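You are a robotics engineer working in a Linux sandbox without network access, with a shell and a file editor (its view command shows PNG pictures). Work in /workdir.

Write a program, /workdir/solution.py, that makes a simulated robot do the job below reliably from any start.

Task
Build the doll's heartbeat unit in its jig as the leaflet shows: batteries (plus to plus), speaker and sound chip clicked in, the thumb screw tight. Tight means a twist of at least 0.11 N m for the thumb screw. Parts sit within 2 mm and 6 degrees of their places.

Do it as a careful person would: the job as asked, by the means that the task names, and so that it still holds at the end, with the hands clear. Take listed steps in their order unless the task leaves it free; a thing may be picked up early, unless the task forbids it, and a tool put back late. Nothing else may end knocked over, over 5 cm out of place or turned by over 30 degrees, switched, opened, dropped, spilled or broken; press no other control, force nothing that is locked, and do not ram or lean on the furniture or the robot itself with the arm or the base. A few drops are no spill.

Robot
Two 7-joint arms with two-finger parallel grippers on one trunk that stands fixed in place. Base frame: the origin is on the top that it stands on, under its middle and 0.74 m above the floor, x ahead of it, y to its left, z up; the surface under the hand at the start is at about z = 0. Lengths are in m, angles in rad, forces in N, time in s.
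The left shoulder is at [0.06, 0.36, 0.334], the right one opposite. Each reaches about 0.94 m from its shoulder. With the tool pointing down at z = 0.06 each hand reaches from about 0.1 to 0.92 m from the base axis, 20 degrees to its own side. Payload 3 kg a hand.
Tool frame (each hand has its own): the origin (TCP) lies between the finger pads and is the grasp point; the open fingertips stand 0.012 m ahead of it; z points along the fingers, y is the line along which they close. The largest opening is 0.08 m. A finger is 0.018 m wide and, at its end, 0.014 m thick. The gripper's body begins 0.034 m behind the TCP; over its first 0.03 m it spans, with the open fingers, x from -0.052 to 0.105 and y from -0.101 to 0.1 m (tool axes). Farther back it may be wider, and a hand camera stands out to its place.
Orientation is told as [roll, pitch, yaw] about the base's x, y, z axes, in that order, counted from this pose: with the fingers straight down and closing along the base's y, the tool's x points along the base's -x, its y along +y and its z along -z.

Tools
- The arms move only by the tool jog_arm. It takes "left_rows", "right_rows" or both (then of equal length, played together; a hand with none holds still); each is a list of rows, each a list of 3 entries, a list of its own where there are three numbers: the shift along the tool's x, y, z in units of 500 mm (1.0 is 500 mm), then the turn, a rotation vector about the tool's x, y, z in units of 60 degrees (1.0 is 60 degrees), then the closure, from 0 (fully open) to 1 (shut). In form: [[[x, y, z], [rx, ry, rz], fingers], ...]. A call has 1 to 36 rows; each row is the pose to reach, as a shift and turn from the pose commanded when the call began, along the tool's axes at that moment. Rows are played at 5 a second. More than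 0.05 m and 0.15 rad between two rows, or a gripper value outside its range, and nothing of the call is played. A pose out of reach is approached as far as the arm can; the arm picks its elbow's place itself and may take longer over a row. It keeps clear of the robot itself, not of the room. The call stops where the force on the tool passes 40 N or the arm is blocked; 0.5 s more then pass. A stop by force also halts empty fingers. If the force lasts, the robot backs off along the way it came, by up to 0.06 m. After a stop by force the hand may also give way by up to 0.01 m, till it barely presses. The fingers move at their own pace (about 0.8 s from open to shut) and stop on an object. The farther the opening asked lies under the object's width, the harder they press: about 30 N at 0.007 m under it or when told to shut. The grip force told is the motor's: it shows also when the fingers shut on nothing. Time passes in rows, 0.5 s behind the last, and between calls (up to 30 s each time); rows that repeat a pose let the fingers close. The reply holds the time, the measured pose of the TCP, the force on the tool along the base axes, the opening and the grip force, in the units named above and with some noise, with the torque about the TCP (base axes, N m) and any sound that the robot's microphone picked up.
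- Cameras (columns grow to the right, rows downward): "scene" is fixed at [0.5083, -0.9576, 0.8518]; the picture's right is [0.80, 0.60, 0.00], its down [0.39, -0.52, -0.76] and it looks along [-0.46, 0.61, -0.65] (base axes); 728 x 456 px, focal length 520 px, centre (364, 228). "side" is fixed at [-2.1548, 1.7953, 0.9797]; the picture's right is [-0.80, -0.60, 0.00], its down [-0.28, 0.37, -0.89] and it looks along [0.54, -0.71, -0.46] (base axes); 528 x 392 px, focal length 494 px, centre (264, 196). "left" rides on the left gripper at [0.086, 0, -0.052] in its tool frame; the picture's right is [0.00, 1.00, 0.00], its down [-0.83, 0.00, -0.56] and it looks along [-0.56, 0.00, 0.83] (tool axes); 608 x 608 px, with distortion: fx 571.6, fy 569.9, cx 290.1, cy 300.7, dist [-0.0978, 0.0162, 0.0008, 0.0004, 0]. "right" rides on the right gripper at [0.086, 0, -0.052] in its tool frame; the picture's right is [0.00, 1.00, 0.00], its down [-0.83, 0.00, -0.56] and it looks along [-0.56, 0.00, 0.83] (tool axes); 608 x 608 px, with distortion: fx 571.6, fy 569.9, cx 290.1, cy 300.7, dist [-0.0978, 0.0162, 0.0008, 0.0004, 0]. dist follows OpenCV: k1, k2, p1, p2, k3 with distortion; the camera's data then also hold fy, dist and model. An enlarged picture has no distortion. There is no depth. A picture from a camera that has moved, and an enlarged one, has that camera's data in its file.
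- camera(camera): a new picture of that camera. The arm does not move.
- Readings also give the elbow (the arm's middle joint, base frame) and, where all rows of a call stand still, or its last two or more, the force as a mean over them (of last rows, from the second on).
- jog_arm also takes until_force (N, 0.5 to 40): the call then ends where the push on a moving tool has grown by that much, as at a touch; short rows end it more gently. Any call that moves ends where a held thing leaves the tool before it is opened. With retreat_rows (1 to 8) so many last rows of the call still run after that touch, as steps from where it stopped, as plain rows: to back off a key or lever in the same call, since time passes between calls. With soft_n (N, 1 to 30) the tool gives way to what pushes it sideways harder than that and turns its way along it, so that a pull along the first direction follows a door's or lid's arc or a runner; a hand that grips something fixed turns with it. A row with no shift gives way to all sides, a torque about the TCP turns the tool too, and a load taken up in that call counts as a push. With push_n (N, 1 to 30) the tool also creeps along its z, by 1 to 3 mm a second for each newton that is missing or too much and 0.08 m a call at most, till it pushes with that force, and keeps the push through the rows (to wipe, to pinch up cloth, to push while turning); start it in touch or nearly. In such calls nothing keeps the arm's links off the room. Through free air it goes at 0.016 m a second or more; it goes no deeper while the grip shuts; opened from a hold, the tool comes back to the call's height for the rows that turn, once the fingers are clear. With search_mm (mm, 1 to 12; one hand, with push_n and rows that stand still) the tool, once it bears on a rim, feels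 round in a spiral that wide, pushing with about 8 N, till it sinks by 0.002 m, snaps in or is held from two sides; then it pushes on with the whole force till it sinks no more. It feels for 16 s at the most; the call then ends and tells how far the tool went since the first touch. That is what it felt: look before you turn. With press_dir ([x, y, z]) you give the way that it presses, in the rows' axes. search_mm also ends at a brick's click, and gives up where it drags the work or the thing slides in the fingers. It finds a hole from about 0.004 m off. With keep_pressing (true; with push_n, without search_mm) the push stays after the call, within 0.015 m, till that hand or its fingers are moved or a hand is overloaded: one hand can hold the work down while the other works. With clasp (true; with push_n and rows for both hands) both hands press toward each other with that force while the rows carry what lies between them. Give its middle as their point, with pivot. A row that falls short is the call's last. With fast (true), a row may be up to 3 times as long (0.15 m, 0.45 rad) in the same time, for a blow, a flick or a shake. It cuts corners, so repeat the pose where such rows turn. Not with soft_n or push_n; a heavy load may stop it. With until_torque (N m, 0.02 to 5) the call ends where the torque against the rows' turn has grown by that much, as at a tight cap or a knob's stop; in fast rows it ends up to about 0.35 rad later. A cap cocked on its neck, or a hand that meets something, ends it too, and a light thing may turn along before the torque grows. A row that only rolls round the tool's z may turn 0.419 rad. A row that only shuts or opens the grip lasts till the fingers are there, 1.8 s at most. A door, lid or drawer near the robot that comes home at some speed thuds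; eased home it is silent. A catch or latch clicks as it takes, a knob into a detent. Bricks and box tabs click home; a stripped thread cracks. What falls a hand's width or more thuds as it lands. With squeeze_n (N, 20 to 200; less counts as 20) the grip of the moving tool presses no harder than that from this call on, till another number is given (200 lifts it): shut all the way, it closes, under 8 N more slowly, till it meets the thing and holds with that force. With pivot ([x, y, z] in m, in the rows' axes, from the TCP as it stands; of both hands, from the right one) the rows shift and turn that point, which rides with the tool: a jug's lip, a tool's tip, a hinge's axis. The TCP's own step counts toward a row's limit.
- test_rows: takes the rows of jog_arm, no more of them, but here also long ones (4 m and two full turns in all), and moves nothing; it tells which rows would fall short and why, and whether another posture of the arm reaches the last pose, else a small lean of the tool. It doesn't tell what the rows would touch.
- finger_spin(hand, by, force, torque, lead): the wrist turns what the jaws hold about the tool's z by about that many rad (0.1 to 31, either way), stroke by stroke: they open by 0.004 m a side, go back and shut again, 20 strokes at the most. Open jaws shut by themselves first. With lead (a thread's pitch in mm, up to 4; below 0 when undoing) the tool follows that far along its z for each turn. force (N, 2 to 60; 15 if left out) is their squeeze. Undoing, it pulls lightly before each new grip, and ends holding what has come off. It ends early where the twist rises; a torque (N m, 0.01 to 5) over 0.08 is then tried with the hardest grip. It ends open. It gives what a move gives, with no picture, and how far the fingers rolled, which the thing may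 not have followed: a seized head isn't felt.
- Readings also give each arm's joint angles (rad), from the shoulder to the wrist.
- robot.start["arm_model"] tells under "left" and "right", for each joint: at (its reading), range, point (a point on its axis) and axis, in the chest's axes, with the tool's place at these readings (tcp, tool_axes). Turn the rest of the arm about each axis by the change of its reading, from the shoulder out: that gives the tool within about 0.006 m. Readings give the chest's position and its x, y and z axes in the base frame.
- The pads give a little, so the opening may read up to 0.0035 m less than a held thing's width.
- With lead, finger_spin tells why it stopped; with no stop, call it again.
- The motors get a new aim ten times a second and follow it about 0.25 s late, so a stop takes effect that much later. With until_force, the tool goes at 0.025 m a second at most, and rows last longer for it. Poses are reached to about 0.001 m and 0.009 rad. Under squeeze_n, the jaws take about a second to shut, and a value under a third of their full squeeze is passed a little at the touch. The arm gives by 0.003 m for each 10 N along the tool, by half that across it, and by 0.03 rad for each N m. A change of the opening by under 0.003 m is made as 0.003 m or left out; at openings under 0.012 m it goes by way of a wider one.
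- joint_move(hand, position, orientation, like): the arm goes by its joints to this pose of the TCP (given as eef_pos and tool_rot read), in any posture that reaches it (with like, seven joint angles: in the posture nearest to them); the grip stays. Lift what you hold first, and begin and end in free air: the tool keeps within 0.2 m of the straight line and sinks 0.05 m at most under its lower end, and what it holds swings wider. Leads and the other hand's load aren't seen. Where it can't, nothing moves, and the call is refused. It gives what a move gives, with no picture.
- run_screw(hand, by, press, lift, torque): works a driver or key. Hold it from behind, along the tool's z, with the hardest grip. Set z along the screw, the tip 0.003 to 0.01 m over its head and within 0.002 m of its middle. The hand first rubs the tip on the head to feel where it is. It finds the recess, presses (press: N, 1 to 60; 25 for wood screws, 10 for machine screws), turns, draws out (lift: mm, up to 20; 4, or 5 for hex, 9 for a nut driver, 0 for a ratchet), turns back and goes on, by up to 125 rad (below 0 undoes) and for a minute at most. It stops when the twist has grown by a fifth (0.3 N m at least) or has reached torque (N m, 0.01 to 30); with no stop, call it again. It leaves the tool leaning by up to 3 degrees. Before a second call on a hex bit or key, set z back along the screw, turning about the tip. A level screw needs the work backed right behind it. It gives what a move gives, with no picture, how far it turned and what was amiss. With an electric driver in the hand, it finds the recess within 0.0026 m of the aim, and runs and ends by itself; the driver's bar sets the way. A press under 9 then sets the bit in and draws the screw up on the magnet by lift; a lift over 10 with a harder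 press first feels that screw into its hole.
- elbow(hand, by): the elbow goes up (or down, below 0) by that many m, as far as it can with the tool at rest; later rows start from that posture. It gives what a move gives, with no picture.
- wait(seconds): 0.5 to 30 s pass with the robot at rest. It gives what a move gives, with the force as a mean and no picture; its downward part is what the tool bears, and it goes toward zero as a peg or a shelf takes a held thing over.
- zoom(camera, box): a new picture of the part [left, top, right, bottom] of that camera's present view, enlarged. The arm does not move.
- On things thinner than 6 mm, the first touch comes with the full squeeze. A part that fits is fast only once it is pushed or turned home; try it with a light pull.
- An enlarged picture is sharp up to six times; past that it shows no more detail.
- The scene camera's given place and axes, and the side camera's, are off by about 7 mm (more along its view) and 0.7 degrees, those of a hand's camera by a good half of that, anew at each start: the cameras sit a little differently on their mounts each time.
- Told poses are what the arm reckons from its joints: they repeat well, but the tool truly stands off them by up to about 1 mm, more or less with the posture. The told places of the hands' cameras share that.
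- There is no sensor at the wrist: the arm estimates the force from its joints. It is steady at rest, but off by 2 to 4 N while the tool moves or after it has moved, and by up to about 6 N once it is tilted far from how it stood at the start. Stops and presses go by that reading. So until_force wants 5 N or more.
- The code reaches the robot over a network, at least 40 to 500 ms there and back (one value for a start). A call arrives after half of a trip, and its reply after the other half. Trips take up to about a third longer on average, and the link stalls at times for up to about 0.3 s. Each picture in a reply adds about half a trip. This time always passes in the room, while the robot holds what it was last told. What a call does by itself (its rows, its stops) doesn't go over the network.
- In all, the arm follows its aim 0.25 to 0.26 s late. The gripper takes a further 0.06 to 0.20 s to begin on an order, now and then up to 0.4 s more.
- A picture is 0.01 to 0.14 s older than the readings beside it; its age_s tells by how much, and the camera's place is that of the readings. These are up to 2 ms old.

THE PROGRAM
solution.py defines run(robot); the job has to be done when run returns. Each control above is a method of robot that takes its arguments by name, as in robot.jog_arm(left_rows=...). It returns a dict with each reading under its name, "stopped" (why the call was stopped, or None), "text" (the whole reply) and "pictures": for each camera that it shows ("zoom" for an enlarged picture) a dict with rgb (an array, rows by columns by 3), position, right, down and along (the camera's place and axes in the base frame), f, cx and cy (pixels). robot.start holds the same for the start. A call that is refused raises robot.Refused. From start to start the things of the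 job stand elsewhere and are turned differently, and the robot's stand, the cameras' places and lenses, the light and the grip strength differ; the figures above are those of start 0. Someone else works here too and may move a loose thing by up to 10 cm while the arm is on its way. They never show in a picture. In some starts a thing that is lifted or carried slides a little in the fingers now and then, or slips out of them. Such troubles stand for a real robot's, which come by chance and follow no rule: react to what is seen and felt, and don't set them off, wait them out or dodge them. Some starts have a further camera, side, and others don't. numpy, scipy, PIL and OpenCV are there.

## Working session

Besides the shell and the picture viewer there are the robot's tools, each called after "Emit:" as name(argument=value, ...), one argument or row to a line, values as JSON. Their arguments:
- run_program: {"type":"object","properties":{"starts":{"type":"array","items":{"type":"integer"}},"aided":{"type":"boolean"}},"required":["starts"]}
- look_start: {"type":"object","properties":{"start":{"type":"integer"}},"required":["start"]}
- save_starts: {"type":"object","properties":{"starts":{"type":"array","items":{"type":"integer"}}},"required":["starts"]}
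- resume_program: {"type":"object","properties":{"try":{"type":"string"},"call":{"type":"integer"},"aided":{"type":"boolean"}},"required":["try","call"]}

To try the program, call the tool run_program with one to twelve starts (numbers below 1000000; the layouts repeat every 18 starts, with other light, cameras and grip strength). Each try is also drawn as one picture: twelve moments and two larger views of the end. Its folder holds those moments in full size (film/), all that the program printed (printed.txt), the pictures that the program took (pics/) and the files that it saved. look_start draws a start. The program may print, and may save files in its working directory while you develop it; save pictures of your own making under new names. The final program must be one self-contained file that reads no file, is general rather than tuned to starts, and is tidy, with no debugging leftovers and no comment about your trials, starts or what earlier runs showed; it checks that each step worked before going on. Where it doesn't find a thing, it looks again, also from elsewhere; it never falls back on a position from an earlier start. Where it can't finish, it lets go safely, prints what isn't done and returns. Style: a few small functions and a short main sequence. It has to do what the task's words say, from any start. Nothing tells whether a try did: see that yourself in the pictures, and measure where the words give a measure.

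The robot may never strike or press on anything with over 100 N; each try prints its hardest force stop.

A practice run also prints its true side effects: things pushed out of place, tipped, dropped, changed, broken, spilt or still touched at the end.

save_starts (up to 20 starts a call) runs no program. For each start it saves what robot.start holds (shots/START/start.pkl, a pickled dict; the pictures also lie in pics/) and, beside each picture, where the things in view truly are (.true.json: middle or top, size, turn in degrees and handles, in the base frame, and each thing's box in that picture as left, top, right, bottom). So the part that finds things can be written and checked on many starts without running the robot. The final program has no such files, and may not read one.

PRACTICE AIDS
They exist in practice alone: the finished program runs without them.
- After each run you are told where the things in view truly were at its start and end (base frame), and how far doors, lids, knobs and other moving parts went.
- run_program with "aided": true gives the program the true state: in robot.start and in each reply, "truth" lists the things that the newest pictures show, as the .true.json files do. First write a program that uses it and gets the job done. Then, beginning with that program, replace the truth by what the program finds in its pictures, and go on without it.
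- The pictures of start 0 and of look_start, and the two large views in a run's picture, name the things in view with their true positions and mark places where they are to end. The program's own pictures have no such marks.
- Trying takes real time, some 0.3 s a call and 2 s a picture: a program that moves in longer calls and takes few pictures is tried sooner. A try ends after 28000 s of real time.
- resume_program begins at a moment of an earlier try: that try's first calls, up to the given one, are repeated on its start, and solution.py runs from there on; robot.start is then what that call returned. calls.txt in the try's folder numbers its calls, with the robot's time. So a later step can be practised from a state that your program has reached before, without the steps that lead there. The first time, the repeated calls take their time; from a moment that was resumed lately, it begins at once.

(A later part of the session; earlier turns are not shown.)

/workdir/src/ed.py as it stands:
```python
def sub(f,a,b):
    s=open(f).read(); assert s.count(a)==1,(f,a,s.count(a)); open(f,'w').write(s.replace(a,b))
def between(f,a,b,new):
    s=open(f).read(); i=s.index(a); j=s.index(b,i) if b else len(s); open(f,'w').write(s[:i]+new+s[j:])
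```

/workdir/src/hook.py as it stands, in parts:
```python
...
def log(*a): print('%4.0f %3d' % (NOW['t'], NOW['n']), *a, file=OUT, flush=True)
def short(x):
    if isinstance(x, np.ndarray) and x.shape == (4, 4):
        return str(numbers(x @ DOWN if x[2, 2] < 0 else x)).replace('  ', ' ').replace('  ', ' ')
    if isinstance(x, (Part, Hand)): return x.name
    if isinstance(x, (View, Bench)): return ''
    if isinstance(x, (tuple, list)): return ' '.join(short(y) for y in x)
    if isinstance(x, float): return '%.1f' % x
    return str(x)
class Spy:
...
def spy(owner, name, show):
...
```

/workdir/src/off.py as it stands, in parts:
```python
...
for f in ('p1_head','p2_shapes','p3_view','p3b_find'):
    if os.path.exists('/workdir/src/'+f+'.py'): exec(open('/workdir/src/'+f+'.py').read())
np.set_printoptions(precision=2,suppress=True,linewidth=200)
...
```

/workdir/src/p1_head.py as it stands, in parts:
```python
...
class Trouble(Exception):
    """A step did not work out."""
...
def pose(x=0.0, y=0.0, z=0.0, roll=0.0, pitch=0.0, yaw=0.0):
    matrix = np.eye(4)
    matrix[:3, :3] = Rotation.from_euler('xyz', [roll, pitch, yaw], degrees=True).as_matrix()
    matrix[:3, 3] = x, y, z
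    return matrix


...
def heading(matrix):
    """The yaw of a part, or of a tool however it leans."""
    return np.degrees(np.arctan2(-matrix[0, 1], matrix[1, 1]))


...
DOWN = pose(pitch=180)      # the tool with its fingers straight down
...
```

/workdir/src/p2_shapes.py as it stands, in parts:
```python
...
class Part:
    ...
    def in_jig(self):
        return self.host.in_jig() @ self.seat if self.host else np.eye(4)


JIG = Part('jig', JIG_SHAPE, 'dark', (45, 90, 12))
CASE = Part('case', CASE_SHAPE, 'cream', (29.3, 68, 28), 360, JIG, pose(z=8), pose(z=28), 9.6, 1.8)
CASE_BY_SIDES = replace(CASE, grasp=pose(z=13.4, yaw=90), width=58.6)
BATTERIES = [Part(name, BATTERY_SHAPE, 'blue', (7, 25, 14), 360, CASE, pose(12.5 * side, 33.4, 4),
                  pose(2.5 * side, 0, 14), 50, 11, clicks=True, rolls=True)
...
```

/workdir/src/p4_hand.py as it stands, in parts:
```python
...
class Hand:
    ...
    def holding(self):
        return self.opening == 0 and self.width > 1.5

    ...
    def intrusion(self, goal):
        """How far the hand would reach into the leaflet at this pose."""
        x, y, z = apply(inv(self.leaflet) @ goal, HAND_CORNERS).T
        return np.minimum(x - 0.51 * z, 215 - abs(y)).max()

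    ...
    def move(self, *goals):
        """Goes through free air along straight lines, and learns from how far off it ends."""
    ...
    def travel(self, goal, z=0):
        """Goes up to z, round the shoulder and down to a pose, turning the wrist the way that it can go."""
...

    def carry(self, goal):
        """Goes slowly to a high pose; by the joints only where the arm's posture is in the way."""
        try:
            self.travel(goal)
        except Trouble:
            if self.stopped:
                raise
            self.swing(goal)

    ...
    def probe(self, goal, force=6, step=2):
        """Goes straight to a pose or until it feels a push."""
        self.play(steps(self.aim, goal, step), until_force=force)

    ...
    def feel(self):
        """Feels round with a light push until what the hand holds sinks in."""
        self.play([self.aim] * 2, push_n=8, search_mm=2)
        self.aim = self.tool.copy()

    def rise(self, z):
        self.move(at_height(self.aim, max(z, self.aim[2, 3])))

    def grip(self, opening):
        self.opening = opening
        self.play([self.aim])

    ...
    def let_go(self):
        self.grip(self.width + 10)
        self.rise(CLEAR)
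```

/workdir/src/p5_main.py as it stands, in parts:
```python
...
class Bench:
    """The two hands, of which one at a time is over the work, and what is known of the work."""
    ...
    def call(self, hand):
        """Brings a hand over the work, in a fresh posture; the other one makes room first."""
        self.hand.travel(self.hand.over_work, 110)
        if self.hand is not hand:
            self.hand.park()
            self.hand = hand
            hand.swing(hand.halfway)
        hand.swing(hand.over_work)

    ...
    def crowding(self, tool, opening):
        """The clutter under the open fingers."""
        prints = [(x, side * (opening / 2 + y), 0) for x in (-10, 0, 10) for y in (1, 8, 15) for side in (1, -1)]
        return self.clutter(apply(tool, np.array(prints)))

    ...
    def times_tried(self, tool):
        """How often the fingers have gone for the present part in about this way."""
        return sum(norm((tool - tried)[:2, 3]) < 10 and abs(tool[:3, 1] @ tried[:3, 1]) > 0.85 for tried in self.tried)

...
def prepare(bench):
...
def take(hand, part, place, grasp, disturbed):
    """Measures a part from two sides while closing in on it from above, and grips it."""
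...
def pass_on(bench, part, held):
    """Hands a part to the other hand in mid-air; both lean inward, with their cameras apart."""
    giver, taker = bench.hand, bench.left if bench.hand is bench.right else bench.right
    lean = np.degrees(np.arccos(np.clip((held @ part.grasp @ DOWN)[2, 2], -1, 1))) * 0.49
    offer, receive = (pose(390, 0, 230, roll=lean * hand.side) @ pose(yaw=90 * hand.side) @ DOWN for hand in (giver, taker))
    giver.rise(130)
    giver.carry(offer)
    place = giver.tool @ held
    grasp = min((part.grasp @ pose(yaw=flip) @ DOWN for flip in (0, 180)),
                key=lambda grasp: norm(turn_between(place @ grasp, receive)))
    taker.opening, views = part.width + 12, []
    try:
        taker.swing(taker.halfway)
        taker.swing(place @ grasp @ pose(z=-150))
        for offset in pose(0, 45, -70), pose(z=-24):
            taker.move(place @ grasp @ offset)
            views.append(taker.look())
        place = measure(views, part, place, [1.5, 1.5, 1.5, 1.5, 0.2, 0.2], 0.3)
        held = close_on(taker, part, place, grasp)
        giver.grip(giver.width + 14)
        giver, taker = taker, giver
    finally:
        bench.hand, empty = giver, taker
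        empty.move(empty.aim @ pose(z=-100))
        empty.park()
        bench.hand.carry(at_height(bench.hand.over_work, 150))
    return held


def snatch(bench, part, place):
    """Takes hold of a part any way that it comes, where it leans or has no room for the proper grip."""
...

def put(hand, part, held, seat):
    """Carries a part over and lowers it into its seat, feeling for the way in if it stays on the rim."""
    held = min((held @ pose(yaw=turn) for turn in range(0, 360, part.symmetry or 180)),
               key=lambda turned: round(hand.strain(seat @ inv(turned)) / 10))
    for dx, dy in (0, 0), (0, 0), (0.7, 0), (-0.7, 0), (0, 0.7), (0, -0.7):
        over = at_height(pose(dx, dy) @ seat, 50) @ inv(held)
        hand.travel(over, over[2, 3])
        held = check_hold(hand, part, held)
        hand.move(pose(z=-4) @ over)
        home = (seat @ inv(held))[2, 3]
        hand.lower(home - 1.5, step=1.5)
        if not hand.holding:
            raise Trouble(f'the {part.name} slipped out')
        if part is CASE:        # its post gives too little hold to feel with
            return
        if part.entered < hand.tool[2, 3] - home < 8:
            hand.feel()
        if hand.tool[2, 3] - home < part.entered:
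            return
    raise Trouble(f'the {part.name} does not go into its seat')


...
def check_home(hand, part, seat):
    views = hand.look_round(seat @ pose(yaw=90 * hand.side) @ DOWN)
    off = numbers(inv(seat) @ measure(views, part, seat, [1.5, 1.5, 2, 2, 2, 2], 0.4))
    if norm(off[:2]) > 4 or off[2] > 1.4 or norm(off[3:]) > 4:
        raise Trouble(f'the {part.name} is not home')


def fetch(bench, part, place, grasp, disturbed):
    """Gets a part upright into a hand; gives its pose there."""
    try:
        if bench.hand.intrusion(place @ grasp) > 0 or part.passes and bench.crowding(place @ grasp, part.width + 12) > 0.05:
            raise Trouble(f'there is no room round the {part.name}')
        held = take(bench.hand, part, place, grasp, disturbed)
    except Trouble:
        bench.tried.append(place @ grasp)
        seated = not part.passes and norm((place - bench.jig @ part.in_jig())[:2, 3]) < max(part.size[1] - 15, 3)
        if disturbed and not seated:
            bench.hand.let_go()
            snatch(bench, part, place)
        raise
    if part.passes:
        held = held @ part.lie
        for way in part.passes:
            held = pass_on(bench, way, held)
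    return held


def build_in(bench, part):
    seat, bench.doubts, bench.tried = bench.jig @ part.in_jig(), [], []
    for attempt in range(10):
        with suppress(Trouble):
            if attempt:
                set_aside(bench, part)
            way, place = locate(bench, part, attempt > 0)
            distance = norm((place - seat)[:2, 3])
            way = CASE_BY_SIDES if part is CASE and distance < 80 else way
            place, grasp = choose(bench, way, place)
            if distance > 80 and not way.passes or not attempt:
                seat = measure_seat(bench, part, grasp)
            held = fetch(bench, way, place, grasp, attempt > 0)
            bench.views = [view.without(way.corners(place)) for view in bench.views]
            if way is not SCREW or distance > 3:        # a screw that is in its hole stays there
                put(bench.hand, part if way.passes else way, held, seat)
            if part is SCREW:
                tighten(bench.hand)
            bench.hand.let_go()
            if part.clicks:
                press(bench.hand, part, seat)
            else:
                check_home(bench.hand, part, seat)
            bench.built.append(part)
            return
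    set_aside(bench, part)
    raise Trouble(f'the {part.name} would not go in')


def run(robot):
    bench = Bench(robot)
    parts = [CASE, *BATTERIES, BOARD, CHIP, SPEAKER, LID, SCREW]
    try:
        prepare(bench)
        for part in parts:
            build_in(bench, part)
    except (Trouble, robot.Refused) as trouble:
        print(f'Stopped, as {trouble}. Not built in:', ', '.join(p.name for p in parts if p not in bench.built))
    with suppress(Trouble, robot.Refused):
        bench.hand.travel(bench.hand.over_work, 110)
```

```bash
cd /workdir/runs; for d in 023_* 027_* 031_* 034_*; do echo -n "${d/_start/_} "; sed -n '/---- case/,/DONE case/p' $d/out.txt | awk '/measure jig/&&!a{a=1; gsub(/[\[\]]/," "); printf "jig %s %s yaw %s |",$5,$6,$10} /close_on/&&!b{b=1; gsub(/[\[\]]/," "); printf " h %s |",$6} /measure case/&&b&&!e{e=1; sub(/.* d\[/,""); gsub(/[\[\]]/," "); printf " hold %s %s r%s p%s|",$1,$2,$4,$5; next} /probe .*1\.5\)/&&!c{c=1; sub(/.* at /,""); gsub(/[\[\]]/," "); printf " tool %s %s %s yaw %s |",$1,$2,$3,$6; next} /measure case/&&c&&!f{f=1; sub(/.* d\[/,""); gsub(/[\[\]]/," "); printf " d %s %s %s r%s p%s",$1,$2,$3,$4,$5}'; echo; done
```

```text
023_10 jig 290.1 -60.3 yaw 0.3 |
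023_11 jig 290.3 -60.4 yaw 0. |
023_12 jig 289.9 -59.9 yaw -0. |
023_13 jig 289.6 -59.9 yaw 0.2 |
023_14 jig 290. -60.2 yaw 0.1 |
023_15 jig 289.6 -60.1 yaw -0.1 |
023_16 jig 290. -60.4 yaw 0.2 |
023_4 jig 290.1 -59.7 yaw -0.1 |
023_5 jig 290.2 -60.2 yaw 0.3 |
023_6 jig 290.1 -60. yaw 0.1 |
023_7 jig 290.1 -60.7 yaw -0.1 |
023_8 jig 289.3 -60. yaw 0. |
027_0 jig 289.8 -59.9 yaw 0.1 | h -0.3 | hold -0.2 -0. r-0. p-0.7| tool 290.1 -59.4 36.8 yaw -0.3 | d -0.2 0.2 0.1 r0.3 p0.2
027_10 jig 289.7 -60.5 yaw 0.1 | h -0.2 | hold -0.1 0.2 r0. p-0.| tool 290. -60.4 39.9 yaw 0. | d 1.7 0. 2.2 r0. p-3.8
027_13 jig 289.9 -60. yaw 0.2 | h -0.5 | hold -0.1 0. r0.3 p0.1| tool 289.4 -60.5 36.7 yaw 0.2 | d -0.2 -0.5 0.2 r-0.1 p0.2
027_14 jig 290.1 -60.1 yaw 0.2 | h the | hold 0.4 -0.2 r0.2 p0.2| tool 289.4 -59.8 35.9 yaw 0. | d 0.3 0.5 0.1 r0.2 p0.3
031_0 jig 290. -59.7 yaw 0.1 | h 0.1 | hold 0.1 0.1 r0.2 p0.2| tool 290.1 -60.6 35.8 yaw -179.9 | d 0.1 -0.4 0.6 r0. p0.2
031_13 jig 289.9 -60. yaw 0.2 | h 0.5 | hold -0. 0.1 r0.2 p-0.2| tool 291.8 -59.5 39.3 yaw -0.3 | d 2.6 0.3 2.3 r0.2 p-3.6
031_14 jig 290. -60. yaw 0.1 | h -0.1 | hold -0. 0.1 r0.1 p-0.1| tool 289.6 -60.2 39. yaw 0.1 | d 0.5 0. 2.4 r-0.1 p-3.7
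031_17 jig 289.8 -59.7 yaw -0.2 | h 0.3 | hold 0.1 0.1 r0.4 p-0.| tool 290.2 -60.4 38.1 yaw -0.1 | d 2.1 -0.5 2.2 r-0.3 p-3.7
031_2 jig 290.6 -60.2 yaw 0.1 | h -0. | hold 0.1 -0. r0.2 p0.3| tool 290.9 -60.6 37.6 yaw -179.7 | d 0.3 -1.7 2.2 r-1.8 p0.2
031_9 jig 339.9 -209.9 yaw 0. | h 0.4 | hold -0.1 0.1 r0.2 p-0.1| tool 340.8 -209.8 35.9 yaw 0.1 | d 0.3 0.1 0.4 r0.2 p0.2
034_108 jig 289.9 -60.1 yaw 0.2 | h -0.1 | hold 0. 0.1 r-0. p-0.1| tool 289.6 -60.5 38. yaw -180. | d 0.6 -0.1 2.1 r-0.2 p-3.7
034_110 jig 289.9 -60.3 yaw 0.1 | h -0. | hold 0.1 -0. r0.1 p0.3| tool 290.2 -60.7 37.8 yaw 179.9 | d -0. -1.1 2.2 r-1.7 p0.7
034_111 jig 290.2 -59.7 yaw 0.1 | h -0.2 | hold -0.1 0.2 r0.3 p-0.2| tool 290.1 -59.4 38.7 yaw 0. | d -0.4 1.1 1.7 r1.4 p0.5
034_112 jig 289.9 -59.8 yaw 0.2 | h 0.4 | hold 0.1 0. r0.1 p0.2| tool 289.8 -60.2 35.6 yaw -179.6 | d -0.2 -0.4 0.2 r-0.3 p0.
034_113 jig 289.5 -60.2 yaw 0.1 | h 0.1 | hold -0.2 0.1 r0.1 p-0.2| tool 289.7 -60.5 36.2 yaw 0.1 | d 0.1 -0.2 -0.2 r-0.1 p0.4
034_114 jig 289.8 -59.9 yaw -0. | h -0.1 | hold 0. -0. r0.1 p0.2| tool 289.7 -59.8 36.7 yaw 179.9 | d -0.4 0.1 0.1 r-0.2 p0.1
034_115 jig 291. -59.8 yaw 0.3 | h 0.2 | hold 0. 0. r0. p0.| tool 290.9 -60.4 38.8 yaw -179.5 | d -0.1 -1.3 2.3 r-1.7 p0.1
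034_116 jig 289.9 -60.3 yaw 0.1 | h -0.3 | hold 0.1 -0.1 r-0.1 p0.5| tool 290.2 -61.1 38. yaw -179.8 | d 0.1 -0.9 2.6 r-1.6 p0.
```

```bash
cd /workdir/src; mkdir -p old3; cp p?_*.py old3/; cat > /tmp/e.py <<'E'
import sys; sys.path.insert(0,'/workdir/src')
from ed import *
sub('p2_shapes.py',"CASE_BY_SIDES = replace(CASE, grasp=pose(z=13.4, yaw=90), width=58.6)\n","")
sub('p4_hand.py',"self.width > 1.5","self.width > 0.8")
sub('p4_hand.py','''    def carry(self, goal):
        """Goes slowly to a high pose; by the joints only where the arm's posture is in the way."""
        try:
            self.travel(goal)
''','''    def carry(self, goal):
        """Goes slowly to a high pose; by the joints only where the arm's posture is in the way."""
        try:
            self.travel(goal, 130)
''')
sub('p5_main.py',"""        self.hand.travel(self.hand.over_work, 110)
        if self.hand is not hand:""","""        self.hand.carry(self.hand.over_work)
        if self.hand is not hand:""")
sub('p5_main.py',"        bench.hand.travel(bench.hand.over_work, 110)","        bench.hand.carry(bench.hand.over_work)")
sub('p5_main.py',"    giver.rise(130)\n","")
sub('p5_main.py','def put(hand, part, held, seat):','''def nudge_in(hand, seat):
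    """Sets the case free and nudges it by its post to all sides, so that it drops off the rim into its pocket."""
    hand.grip(CASE.width + 6)
    for yaw in heading(hand.aim), 90 * hand.side:
        middle = pose(*seat[:2, 3], seat[2, 3] + CASE.size[2] + 6, yaw=yaw) @ DOWN
        hand.travel(middle)
        for y in 7, -7:
            hand.probe(middle @ pose(y=y), step=1.5)
        hand.move(middle)


def put(hand, part, held, seat):''')
sub('p5_main.py',"""        if part is CASE:        # its post gives too little hold to feel with
            return
        if part.entered < hand.tool[2, 3] - home < 8:
            hand.feel()
""","""        if part.entered < hand.tool[2, 3] - home < 8:
            if part is CASE:        # its post gives too little hold to feel with
                return nudge_in(hand, seat)
            hand.feel()
""")
sub('p2_shapes.py',"pose(z=28), 9.6, 1.8)","pose(z=28), 9.6, 1)")
between('p5_main.py',"    try:\n        if bench.hand.intrusion(place @ grasp)","    if part.passes:\n        held = held @ part.lie",'''    tool = place @ grasp
    seated = not part.passes and norm((place - bench.jig @ part.in_jig())[:2, 3]) < max(part.size[1] - 15, 3)
    crowded = bench.hand.intrusion(tool) > 0 or part.passes and bench.crowding(tool, part.width + 12) > 0.05
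    if crowded or bench.times_tried(tool) and not seated:
        snatch(bench, part, place)
        raise Trouble(f'the {part.name} needs more room')
    bench.tried.append(tool)
    held = take(bench.hand, part, place, grasp, disturbed)
    bench.tried = []
''')
sub('p5_main.py',"            way = CASE_BY_SIDES if part is CASE and distance < 80 else way\n","")
sub('p5_main.py',"for attempt in range(10):","for attempt in range(12):")
E
python /tmp/e.py; cat > casetest.py <<'E'

# ---- dev: seats the case again and again with wrong aims
import random
RNG = random.Random()
spy(None, 'nudge_in', lambda r, h, s: 'done')
def run(robot):
    robot = Spy(robot); bench = Bench(robot); prepare(bench); build_in(bench, CASE)
    seat = bench.jig @ CASE.in_jig(); hand = bench.hand; place = seat
    for k in range(9):
        try:
            grasp = CASE.grasp @ pose(yaw=180 * (k % 2)) @ DOWN
            held = take(hand, CASE, place, grasp, True)
            d = RNG.uniform(-1.3, 1.3), RNG.uniform(-1.3, 1.3), RNG.uniform(-.7, .7)
            log('TRY', short(d))
            put(hand, CASE, held, seat @ pose(d[0], d[1], yaw=d[2])); hand.let_go(); check_home(hand, CASE, seat); log('HOME')
        except Trouble as e:
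            log('FAILED', e); hand.let_go()
    pickle.dump(DUMP, open('dump.pkl', 'wb'))
E
grep -n "CASE_BY" *.py | grep -v '^p4_old' | head; ./build hook.py casetest.py
```

```text
1163 ../solution.py
```

Emit:
run_program(
  starts=[108,111,116],
  aided=true,
)

```text
start 108: the program ran to its end; ended at 511 s after 280 calls; force stops 0; side effects: none; picture: runs/035_start108/film.png
truly, at the start (base frame, m): heartbeat case middle [0.322, 0.143, 0.014], turned -84.0 degrees; circuit board middle [0.33, -0.216, 0.018], turned -89.0 degrees; heartbeat lid middle [0.123, 0.014, 0.014], turned -109.0 degrees; battery middle [0.318, -0.305, 0.013], turned -90.0 degrees; battery middle [0.362, -0.305, 0.013], turned -90.0 degrees; leaflet middle [0.559, -0.155, 0.133], turned -91.0 degrees; hollow doll leg middle [0.309, 0.312, 0.016], turned -90.0 degrees; hollow doll head middle [0.31, 0.395, 0.031], turned -90.0 degrees
truly, at the end (base frame, m): heartbeat case middle [0.287, -0.063, 0.026], turned -100.0 degrees; circuit board middle [0.33, -0.216, 0.018], turned -89.0 degrees; heartbeat lid middle [0.123, 0.014, 0.014], turned -109.0 degrees; battery middle [0.318, -0.305, 0.013], turned -90.0 degrees; battery middle [0.362, -0.305, 0.013], turned -90.0 degrees; thumb screw middle [0.2, -0.037, 0.015], turned -90.0 degrees; leaflet middle [0.559, -0.155, 0.133], turned -91.0 degrees; hollow doll leg middle [0.309, 0.312, 0.016], turned -90.0 degrees

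start 111: the program ran to its end; ended at 644 s after 292 calls; force stops 0; side effects: none; picture: runs/035_start111/film.png
truly, at the start (base frame, m): heartbeat case middle [0.354, 0.141, 0.014], turned -103.0 degrees; circuit board middle [0.326, -0.217, 0.018], turned -88.0 degrees; heartbeat lid middle [0.236, 0.155, 0.014], turned -77.0 degrees; battery middle [0.318, -0.305, 0.013], turned -90.0 degrees; battery middle [0.362, -0.305, 0.013], turned -90.0 degrees; speaker middle [0.222, -0.195, 0.007], turned -107.0 degrees; sound chip middle [0.2, -0.004, 0.019], turned -90.0 degrees; thumb screw middle [0.2, -0.037, 0.015], turned -90.0 degrees; leaflet middle [0.554, 0.0, 0.133], turned -86.0 degrees; hollow doll leg middle [0.309, 0.312, 0.016], turned -90.0 degrees; hollow doll head middle [0.31, 0.395, 0.031], turned -90.0 degrees
truly, at the end (base frame, m): heartbeat case middle [0.29, -0.06, 0.022], turned -90.0 degrees; circuit board middle [0.326, -0.217, 0.018], turned -88.0 degrees; heartbeat lid middle [0.236, 0.155, 0.014], turned -77.0 degrees; battery middle [0.318, -0.305, 0.013], turned -90.0 degrees; battery middle [0.362, -0.305, 0.013], turned -90.0 degrees; speaker middle [0.222, -0.195, 0.007], turned -107.0 degrees; sound chip middle [0.2, -0.004, 0.019], turned -90.0 degrees; thumb screw middle [0.2, -0.037, 0.015], turned -90.0 degrees; leaflet middle [0.554, 0.0, 0.133], turned -86.0 degrees; hollow doll leg middle [0.309, 0.312, 0.016], turned -90.0 degrees

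start 116: the program ran to its end; ended at 537 s after 290 calls; force stops 0; side effects: none; picture: runs/035_start116/film.png
truly, at the start (base frame, m): heartbeat case middle [0.356, 0.148, 0.014], turned -84.0 degrees; circuit board middle [0.334, -0.225, 0.018], turned -86.0 degrees; heartbeat lid middle [0.244, 0.16, 0.014], turned -75.0 degrees; battery middle [0.318, -0.305, 0.013], turned -90.0 degrees; battery middle [0.362, -0.305, 0.013], turned -90.0 degrees; speaker middle [0.143, -0.087, 0.007], turned -120.0 degrees; leaflet middle [0.559, -0.148, 0.133], turned -95.0 degrees; hollow doll leg middle [0.309, 0.312, 0.016], turned -90.0 degrees; hollow doll head middle [0.31, 0.395, 0.031], turned -90.0 degrees
truly, at the end (base frame, m): heartbeat case middle [0.289, -0.06, 0.022], turned -90.0 degrees; circuit board middle [0.334, -0.225, 0.018], turned -86.0 degrees; heartbeat lid middle [0.244, 0.16, 0.014], turned -75.0 degrees; battery middle [0.318, -0.305, 0.013], turned -90.0 degrees; battery middle [0.362, -0.305, 0.013], turned -90.0 degrees; leaflet middle [0.559, -0.148, 0.133], turned -95.0 degrees; hollow doll leg middle [0.309, 0.312, 0.016], turned -90.0 degrees
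```

```bash
cd /workdir/runs; for d in 035_*; do echo == $d; sed -n '/---- case/,$p' $d/out.txt | awk '/TRY/{printf "\n%s %s %s %s |",$2,$4,$5,$6} /probe .*\(6, 1.5\)/{s=$0; sub(/.* at /,"",s); gsub(/[\[\]]/," ",s); split(s,a," "); printf " z%s",a[3]} /probe [-0-9.]* \(\) at .*e/&&on{printf "%s", (/touch/?"T":"-")} /\(6, 1.5\)/{on=1} /measure case/{on=0; m=$0} /HOME|FAILED|DONE/{sub(/.* d\[/,"",m); sub(/L .*\(/,"(",m); printf " %s %s %s",$3,substr($0,22,25),m}' | cut -c1-170; echo; grep STOP $d/out.txt | cut -c1-120; done
```

```text
== 035_start108
 z39.3-T-- build_in E case -0.4 0.5 0.1 -0.3 0.1 0. ] (290 -60 8-36 y0 t0)
79 -0.0 0.1 -0.2 | z38.9---- FAILED ase is not home -3.3 -2.3 3.9 -0.4 0.1 -6.2] (287 -62 12-40 y-6 t0)
107 1.3 -0.3 0.3 | z40.5---- FAILED ase is not home -0.6 3.1 2.1 1.3 0.2 0. ] (290 -57 8-40 y0 t2)
135 -0.3 1.0 0.3 | z35.8 HOME  -0.4 0.6 0.5 -0.2 0.1 -0.1] (290 -60 8-36 y0 t0)
152 0.7 0.6 0.2 | z37.9---- FAILED ase is not where it shoul -0. -0. 2.2 0.1 -0.1 -0.3] (291 -59 50-78 y0 t0)
180 -0.4 0.4 -0.4 | z35.9 HOME  -0.2 0.2 0.3 -0.3 0.1 -0.1] (290 -60 8-36 y0 t0)
197 -0.4 0.3 -0.1 | FAILED eft arm did not get throu  0. 0.1 0. 0.2 0. -0. ] (290 -60 8-36 y0 t0)
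207 0.2 1.1 -0.3 | z38.5---- HOME  -0.6 -0.3 0.3 -0.3 0.2 0. ] (290 -60 8-36 y0 t0)
233 0.4 -0.6 0.1 | z39.4---T HOME  -0.4 0.3 0.6 -0.2 0.1 -0. ] (290 -60 8-36 y0 t0)
259 -0.5 -0.3 0.1 | z38.4---- FAILED ase is not home -2.9 -3.6 4.2 -0.3 -1.6 -6.8] (287 -63 12-40 y-10 t0)

 369 198    STOP jog_arm stopped in row 5 (left hand): the held thing left the tool; the commanded pose is now the measu
== 035_start111
 z38.8-TTT build_in E case -0.6 -0.3 -0.1 -0. 0.4 0. ] (290 -60 8-36 y0 t0)
79 -1.1 1.2 0.7 | z39.1-T-T HOME  -0.3 0. 0.4 -0.2 0. 0.1] (290 -60 8-36 y0 t0)
105 0.4 0.5 -0.0 | z36.2 HOME  -0.2 0.5 0.3 -0.2 0.1 0.1] (290 -60 8-36 y0 t0)
122 0.4 -0.9 0.1 | z38.7-TT- HOME  -0.5 -0.5 0.3 -0.1 0.3 0. ] (290 -60 8-36 y0 t0)
148 0.8 1.1 -0.1 | z40.2---T FAILED ase is not home -0.2 4.8 2.2 1.4 0.4 0.1] (290 -56 8-40 y0 t2)
176 -0.7 0.6 -0.5 | z39.9T--- FAILED ase is not home -3.4 -2.4 4.1 -0.3 0.1 -7.8] (286 -63 12-40 y-8 t0)
204 -0.8 -1.2 -0.2 | z39.8-T-T HOME  -0.5 0.6 0.3 -0.1 0.1 0.1] (290 -60 8-36 y0 t0)
230 -1.2 0.2 -0.7 | z38.9TT-T HOME  -0.3 0.2 0.5 -0.1 0.1 -0. ] (290 -60 8-36 y0 t0)
256 0.2 0.1 -0.3 | z35.7 HOME   0.2 0.2 0.5 -0. 0. -0.2] (290 -60 8-36 y0 t0)
273 0.3 0.3 -0.3 | z37.4TTT- HOME  -0.4 -0.4 0.4 -0.2 -0. -0. ] (290 -60 8-36 y0 t0)

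== 035_start116
 z36.7 build_in E case  0.4 -0.1 0.2 -0.1 0.1 0. ] (290 -60 8-36 y0 t0)
70 -0.4 0.1 0.4 | z36.6 HOME  -0. -0.3 0.3 -0.3 0.2 0.1] (290 -61 8-36 y0 t0)
87 1.1 -0.5 0.5 | z40.2-TT- HOME  -0.4 0.6 0.4 -0.3 0.2 0.1] (289 -60 8-36 y0 t0)
113 1.0 -0.8 -0.4 | z40.2-T-- HOME  -0.4 0.2 0.4 -0.1 0.3 0.1] (289 -60 8-36 y0 t0)
139 -0.6 -1.1 -0.2 | z39.8---- HOME  -0.5 0.2 0.3 -0.3 0.6 0.1] (289 -60 8-36 y0 t0)
165 -1.1 1.3 0.1 | z40.5---T HOME  -0.5 0.3 0.4 -0. 0.2 0.1] (289 -60 8-36 y0 t0)
191 -1.0 -0.2 0.3 | z38.3---- FAILED ase is not where it shoul  0.1 -0. 1.8 0.1 0.4 0.1] (289 -60 49-78 y0 t0)
219 -0.4 0.9 0.6 | z38.6--T- HOME  -0.3 0.2 0.5 -0.1 0.2 0.1] (289 -60 8-36 y0 t0)
245 1.0 -1.1 -0.4 | z40.1---- HOME  -0.5 0.7 0.5 -0.2 0.1 0.1] (289 -60 8-36 y0 t0)
271 1.1 0.3 0.3 | z40.2-T-- HOME  -0.4 0.4 0.2 -0.2 0.1 0. ] (289 -60 8-36 y0 t0)
```

```bash
cd /workdir/runs; grep -B1 -h 'FAILED the case is not where' 035_*/out.txt | grep TROUBLE | cut -c1-150; cd ../src; cat > /tmp/e.py <<'E'
import sys; sys.path.insert(0,'/workdir/src')
from ed import *
sub('p5_main.py',"    for yaw in heading(hand.aim), 90 * hand.side:","    for yaw in heading(hand.aim), 90 * hand.side, heading(hand.aim):")
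E
python /tmp/e.py; ./build hook.py
```

```text
 324 171 TROUBLE in measure the case is not where it should be (305 -44 12-40 y2 t0)
 397 210 TROUBLE in measure the case is not where it should be (273 -75 12-40 y-8 t0)
1145 ../solution.py
```

Emit:
run_program(
  starts=[117,118,119,120,121,122,123,124,125,127],
  aided=true,
)

```text
start 117: the program ran to its end; ended at 615 s after 240 calls; force stops 0; side effects: none; picture: runs/036_start117/film.png
truly, at the start (base frame, m): heartbeat case middle [0.477, -0.01, 0.014], turned -65.0 degrees; circuit board middle [0.395, -0.372, 0.018], turned -89.0 degrees; heartbeat lid middle [0.143, -0.114, 0.014], turned -128.0 degrees; battery middle [0.368, -0.455, 0.013], turned -90.0 degrees; battery middle [0.412, -0.455, 0.013], turned -90.0 degrees; speaker middle [0.211, -0.231, 0.007], turned -67.0 degrees; leaflet middle [0.569, -0.333, 0.133], turned -89.0 degrees; hollow doll leg middle [0.359, 0.162, 0.016], turned -90.0 degrees
truly, at the end (base frame, m): heartbeat case middle [0.34, -0.21, 0.022], turned -90.0 degrees; heartbeat lid middle [0.34, -0.21, 0.026], turned -90.0 degrees; thumb screw middle [0.34, -0.21, 0.042], turned -78.0 degrees; hollow doll leg middle [0.359, 0.162, 0.016], turned -90.0 degrees; leaflet middle [0.569, -0.333, 0.133], turned -89.0 degrees

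start 118: the program ran to its end; ended at 617 s after 235 calls; force stops 0; side effects: none; picture: runs/036_start118/film.png
truly, at the start (base frame, m): heartbeat case middle [0.343, 0.144, 0.014], turned -116.0 degrees; circuit board middle [0.34, -0.22, 0.018], turned -90.0 degrees; heartbeat lid middle [0.16, 0.133, 0.014], turned -95.0 degrees; battery middle [0.318, -0.305, 0.013], turned -90.0 degrees; battery middle [0.362, -0.305, 0.013], turned -90.0 degrees; speaker middle [0.189, -0.144, 0.007], turned -63.0 degrees; sound chip middle [0.2, -0.004, 0.019], turned -90.0 degrees; thumb screw middle [0.2, -0.037, 0.015], turned -90.0 degrees; leaflet middle [0.554, 0.079, 0.133], turned -92.0 degrees; hollow doll leg middle [0.309, 0.312, 0.016], turned -90.0 degrees; hollow doll head middle [0.31, 0.395, 0.031], turned -90.0 degrees
truly, at the end (base frame, m): heartbeat case middle [0.29, -0.06, 0.022], turned -90.0 degrees; circuit board middle [0.291, -0.095, 0.022], turned -90.0 degrees; heartbeat lid middle [0.29, -0.06, 0.026], turned -90.0 degrees; battery middle [0.277, -0.027, 0.019], turned -90.0 degrees; battery middle [0.302, -0.027, 0.019], turned -90.0 degrees; speaker middle [0.293, -0.085, 0.028], turned -62.0 degrees; sound chip middle [0.293, -0.11, 0.028], turned -89.0 degrees; thumb screw middle [0.29, -0.06, 0.042], turned -93.0 degrees; leaflet middle [0.554, 0.079, 0.133], turned -92.0 degrees; hollow doll arm middle [0.31, 0.915, 0.016], turned -90.0 degrees

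start 119: the program ran to its end; ended at 739 s after 295 calls; force stops 0; side effects: none; picture: runs/036_start119/film.png
truly, at the start (base frame, m): heartbeat case middle [0.374, 0.129, 0.014], turned -75.0 degrees; circuit board middle [0.343, -0.217, 0.018], turned -88.0 degrees; heartbeat lid middle [0.176, 0.109, 0.014], turned -116.0 degrees; battery middle [0.318, -0.305, 0.013], turned -90.0 degrees; battery middle [0.362, -0.305, 0.013], turned -90.0 degrees; speaker middle [0.241, -0.184, 0.007], turned -70.0 degrees; sound chip middle [0.2, -0.004, 0.019], turned -90.0 degrees; thumb screw middle [0.2, -0.037, 0.015], turned -90.0 degrees; leaflet middle [0.563, 0.025, 0.133], turned -93.0 degrees; hollow doll leg middle [0.309, 0.312, 0.016], turned -90.0 degrees; hollow doll head middle [0.31, 0.395, 0.031], turned -90.0 degrees
truly, at the end (base frame, m): heartbeat case middle [0.289, -0.06, 0.022], turned -90.0 degrees; circuit board middle [0.289, -0.094, 0.022], turned -90.0 degrees; heartbeat lid middle [0.29, -0.06, 0.026], turned -90.0 degrees; battery middle [0.302, -0.027, 0.019], turned -91.0 degrees; battery middle [0.277, -0.027, 0.019], turned -89.0 degrees; speaker middle [0.291, -0.084, 0.028], turned -72.0 degrees; sound chip middle [0.291, -0.109, 0.028], turned -90.0 degrees; thumb screw middle [0.29, -0.06, 0.042], turned -172.0 degrees; leaflet middle [0.563, 0.025, 0.133], turned -93.0 degrees

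start 120: the program ran to its end; ended at 609 s after 222 calls; force stops 0; side effects: none; picture: runs/036_start120/film.png
truly, at the start (base frame, m): heartbeat case middle [0.371, 0.123, 0.014], turned -100.0 degrees; circuit board middle [0.34, -0.22, 0.018], turned -90.0 degrees; heartbeat lid middle [0.263, 0.176, 0.014], turned -94.0 degrees; battery middle [0.318, -0.305, 0.013], turned -90.0 degrees; battery middle [0.362, -0.305, 0.013], turned -90.0 degrees; speaker middle [0.133, -0.064, 0.007], turned -57.0 degrees; leaflet middle [0.546, -0.049, 0.133], turned -92.0 degrees; hollow doll leg middle [0.309, 0.312, 0.016], turned -90.0 degrees; hollow doll head middle [0.31, 0.395, 0.031], turned -90.0 degrees
truly, at the end (base frame, m): heartbeat case middle [0.29, -0.06, 0.022], turned -90.0 degrees; circuit board middle [0.291, -0.094, 0.022], turned -89.0 degrees; heartbeat lid middle [0.291, -0.06, 0.026], turned -90.0 degrees; battery middle [0.303, -0.027, 0.019], turned -90.0 degrees; battery middle [0.278, -0.027, 0.019], turned -89.0 degrees; speaker middle [0.292, -0.085, 0.028], turned -56.0 degrees; sound chip middle [0.293, -0.11, 0.028], turned -89.0 degrees; thumb screw middle [0.29, -0.06, 0.042], turned -108.0 degrees; leaflet middle [0.546, -0.049, 0.133], turned -92.0 degrees; hollow doll leg middle [0.309, 0.983, 0.016], turned -90.0 degrees

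start 121: the program ran to its end; ended at 571 s after 221 calls; force stops 0; side effects: none; picture: runs/036_start121/film.png
truly, at the start (base frame, m): heartbeat case middle [0.387, 0.136, 0.014], turned -59.0 degrees; circuit board middle [0.344, -0.222, 0.018], turned -88.0 degrees; heartbeat lid middle [0.222, 0.161, 0.014], turned -124.0 degrees; battery middle [0.318, -0.305, 0.013], turned -90.0 degrees; battery middle [0.362, -0.305, 0.013], turned -90.0 degrees; speaker middle [0.22, -0.199, 0.007], turned -74.0 degrees; sound chip middle [0.2, -0.004, 0.019], turned -90.0 degrees; thumb screw middle [0.2, -0.037, 0.015], turned -90.0 degrees; leaflet middle [0.569, -0.18, 0.133], turned -94.0 degrees; hollow doll leg middle [0.309, 0.312, 0.016], turned -90.0 degrees; hollow doll head middle [0.31, 0.395, 0.031], turned -90.0 degrees
truly, at the end (base frame, m): heartbeat case middle [0.29, -0.06, 0.022], turned -90.0 degrees; circuit board middle [0.291, -0.094, 0.022], turned -90.0 degrees; heartbeat lid middle [0.29, -0.06, 0.026], turned -90.0 degrees; battery middle [0.277, -0.027, 0.019], turned -90.0 degrees; battery middle [0.302, -0.027, 0.019], turned -90.0 degrees; speaker middle [0.293, -0.085, 0.028], turned -73.0 degrees; sound chip middle [0.293, -0.11, 0.028], turned -90.0 degrees; thumb screw middle [0.29, -0.06, 0.042], turned -158.0 degrees; leaflet middle [0.569, -0.18, 0.133], turned -94.0 degrees; hollow doll arm middle [0.31, 0.915, 0.016], turned -90.0 degrees; hollow doll leg middle [0.31, 0.983, 0.016], turned -90.0 degrees

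start 122: the program ran to its end; ended at 676 s after 236 calls; force stops 0; side effects: none; picture: runs/036_start122/film.png
truly, at the start (base frame, m): heartbeat case middle [0.338, 0.171, 0.014], turned -84.0 degrees; circuit board middle [0.34, -0.22, 0.018], turned -90.0 degrees; heartbeat lid middle [0.146, 0.136, 0.014], turned -109.0 degrees; battery middle [0.318, -0.305, 0.013], turned -90.0 degrees; battery middle [0.362, -0.305, 0.013], turned -90.0 degrees; speaker middle [0.19, -0.145, 0.007], turned -52.0 degrees; sound chip middle [0.2, -0.004, 0.019], turned -90.0 degrees; thumb screw middle [0.2, -0.037, 0.015], turned -90.0 degrees; leaflet middle [0.546, 0.04, 0.133], turned -81.0 degrees; hollow doll leg middle [0.309, 0.312, 0.016], turned -90.0 degrees; hollow doll head middle [0.31, 0.395, 0.031], turned -90.0 degrees
truly, at the end (base frame, m): heartbeat case middle [0.29, -0.06, 0.022], turned -90.0 degrees; circuit board middle [0.291, -0.095, 0.022], turned -90.0 degrees; heartbeat lid middle [0.29, -0.06, 0.026], turned -90.0 degrees; battery middle [0.302, -0.027, 0.019], turned -90.0 degrees; battery middle [0.277, -0.027, 0.019], turned -90.0 degrees; speaker middle [0.293, -0.085, 0.028], turned -48.0 degrees; sound chip middle [0.293, -0.11, 0.028], turned -89.0 degrees; thumb screw middle [0.29, -0.06, 0.042], turned -109.0 degrees; leaflet middle [0.546, 0.04, 0.133], turned -81.0 degrees

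start 123: the program ran to its end; ended at 604 s after 234 calls; force stops 0; side effects: none; picture: runs/036_start123/film.png
truly, at the start (base frame, m): heartbeat case middle [0.409, 0.127, 0.014], turned -112.0 degrees; circuit board middle [0.34, -0.22, 0.018], turned -90.0 degrees; heartbeat lid middle [0.241, 0.164, 0.014], turned -103.0 degrees; battery middle [0.318, -0.305, 0.013], turned -90.0 degrees; battery middle [0.362, -0.305, 0.013], turned -90.0 degrees; speaker middle [0.207, -0.113, 0.007], turned -60.0 degrees; leaflet middle [0.582, -0.102, 0.133], turned -89.0 degrees; hollow doll leg middle [0.309, 0.312, 0.016], turned -90.0 degrees; hollow doll head middle [0.31, 0.395, 0.031], turned -90.0 degrees
truly, at the end (base frame, m): heartbeat case middle [0.29, -0.06, 0.022], turned -90.0 degrees; circuit board middle [0.289, -0.094, 0.022], turned -90.0 degrees; heartbeat lid middle [0.29, -0.06, 0.026], turned -90.0 degrees; battery middle [0.302, -0.026, 0.019], turned -89.0 degrees; battery middle [0.277, -0.026, 0.019], turned -91.0 degrees; speaker middle [0.291, -0.084, 0.028], turned -60.0 degrees; sound chip middle [0.291, -0.109, 0.028], turned -89.0 degrees; thumb screw middle [0.29, -0.06, 0.042], turned -77.0 degrees; leaflet middle [0.582, -0.102, 0.133], turned -89.0 degrees

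start 124: the program ran to its end; ended at 675 s after 235 calls; force stops 0; side effects: none; picture: runs/036_start124/film.png
truly, at the start (base frame, m): heartbeat case middle [0.345, 0.143, 0.014], turned -82.0 degrees; circuit board middle [0.331, -0.22, 0.018], turned -93.0 degrees; heartbeat lid middle [0.185, 0.111, 0.014], turned -95.0 degrees; battery middle [0.318, -0.305, 0.013], turned -90.0 degrees; battery middle [0.362, -0.305, 0.013], turned -90.0 degrees; leaflet middle [0.543, -0.177, 0.133], turned -92.0 degrees; hollow doll leg middle [0.309, 0.312, 0.016], turned -90.0 degrees
truly, at the end (base frame, m): heartbeat case middle [0.29, -0.06, 0.022], turned -90.0 degrees; circuit board middle [0.29, -0.094, 0.022], turned -89.0 degrees; heartbeat lid middle [0.29, -0.06, 0.026], turned -90.0 degrees; battery middle [0.277, -0.026, 0.019], turned -90.0 degrees; battery middle [0.302, -0.026, 0.019], turned -90.0 degrees; speaker middle [0.292, -0.084, 0.028], turned -81.0 degrees; thumb screw middle [0.29, -0.06, 0.042], turned -125.0 degrees; leaflet middle [0.543, -0.177, 0.133], turned -92.0 degrees

start 125: the program ran to its end; ended at 640 s after 237 calls; force stops 0; side effects: none; picture: runs/036_start125/film.png
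truly, at the start (base frame, m): heartbeat case middle [0.381, 0.159, 0.014], turned -65.0 degrees; circuit board middle [0.331, -0.221, 0.018], turned -90.0 degrees; heartbeat lid middle [0.188, 0.153, 0.014], turned -100.0 degrees; battery middle [0.318, -0.305, 0.013], turned -90.0 degrees; battery middle [0.362, -0.305, 0.013], turned -90.0 degrees; speaker middle [0.169, -0.153, 0.007], turned -52.0 degrees; sound chip middle [0.2, -0.004, 0.019], turned -90.0 degrees; thumb screw middle [0.2, -0.037, 0.015], turned -90.0 degrees; leaflet middle [0.556, -0.15, 0.133], turned -91.0 degrees; hollow doll leg middle [0.309, 0.312, 0.016], turned -90.0 degrees; hollow doll head middle [0.31, 0.395, 0.031], turned -90.0 degrees
truly, at the end (base frame, m): heartbeat case middle [0.29, -0.06, 0.022], turned -90.0 degrees; circuit board middle [0.291, -0.094, 0.022], turned -89.0 degrees; heartbeat lid middle [0.29, -0.06, 0.026], turned -89.0 degrees; battery middle [0.302, -0.027, 0.019], turned -90.0 degrees; battery middle [0.277, -0.027, 0.019], turned -90.0 degrees; speaker middle [0.293, -0.085, 0.028], turned -51.0 degrees; sound chip middle [0.293, -0.11, 0.028], turned -89.0 degrees; thumb screw middle [0.29, -0.06, 0.042], turned -124.0 degrees; leaflet middle [0.556, -0.15, 0.133], turned -91.0 degrees

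start 127: the program ran to its end; ended at 588 s after 221 calls; force stops 0; side effects: none; picture: runs/036_start127/film.png
truly, at the start (base frame, m): heartbeat case middle [0.325, 0.145, 0.014], turned -72.0 degrees; circuit board middle [0.349, -0.218, 0.018], turned -84.0 degrees; heartbeat lid middle [0.198, 0.12, 0.014], turned -115.0 degrees; battery middle [0.318, -0.305, 0.013], turned -90.0 degrees; battery middle [0.362, -0.305, 0.013], turned -90.0 degrees; speaker middle [0.148, -0.127, 0.007], turned -108.0 degrees; sound chip middle [0.2, -0.004, 0.019], turned -90.0 degrees; thumb screw middle [0.2, -0.037, 0.015], turned -90.0 degrees; leaflet middle [0.558, -0.046, 0.133], turned -95.0 degrees; hollow doll leg middle [0.309, 0.312, 0.016], turned -90.0 degrees; hollow doll head middle [0.31, 0.395, 0.031], turned -90.0 degrees
truly, at the end (base frame, m): heartbeat case middle [0.29, -0.06, 0.022], turned -90.0 degrees; circuit board middle [0.291, -0.095, 0.022], turned -90.0 degrees; heartbeat lid middle [0.29, -0.06, 0.026], turned -90.0 degrees; battery middle [0.277, -0.027, 0.019], turned -91.0 degrees; battery middle [0.302, -0.027, 0.019], turned -90.0 degrees; speaker middle [0.292, -0.085, 0.028], turned -108.0 degrees; sound chip middle [0.293, -0.11, 0.028], turned -89.0 degrees; thumb screw middle [0.29, -0.06, 0.042], turned -109.0 degrees; leaflet middle [0.558, -0.046, 0.133], turned -95.0 degrees
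```

```bash
cd /workdir; dev/s 036 150 8; grep -h 'spin' runs/036_*/out.txt | cut -c1-100 | awk '{print $4,$5,$6}' | sort | uniq -c
```

```text
== 036_start117: done 8 feel 0  615 240 END cpu 47
== 036_start118: done 8 feel 1  617 235 END cpu 49
== 036_start119: done 8 feel 2  739 295 END cpu 55
 156  76 measure the case is not where it should be (305 -46 12-40 y2 t0)
== 036_start120: done 8 feel 0  609 222 END cpu 49
== 036_start121: done 8 feel 0  571 221 END cpu 51
== 036_start122: done 8 feel 1  676 236 END cpu 49
== 036_start123: done 8 feel 0  604 234 END cpu 49
== 036_start124: done 8 feel 0  674 235 END cpu 49
== 036_start125: done 8 feel 1  640 237 END cpu 48
== 036_start127: done 8 feel 0  588 221 END cpu 51
     10 False (15, 0.15)
     10 True (15, 0.15)
     10 True (3, 0.18)
```

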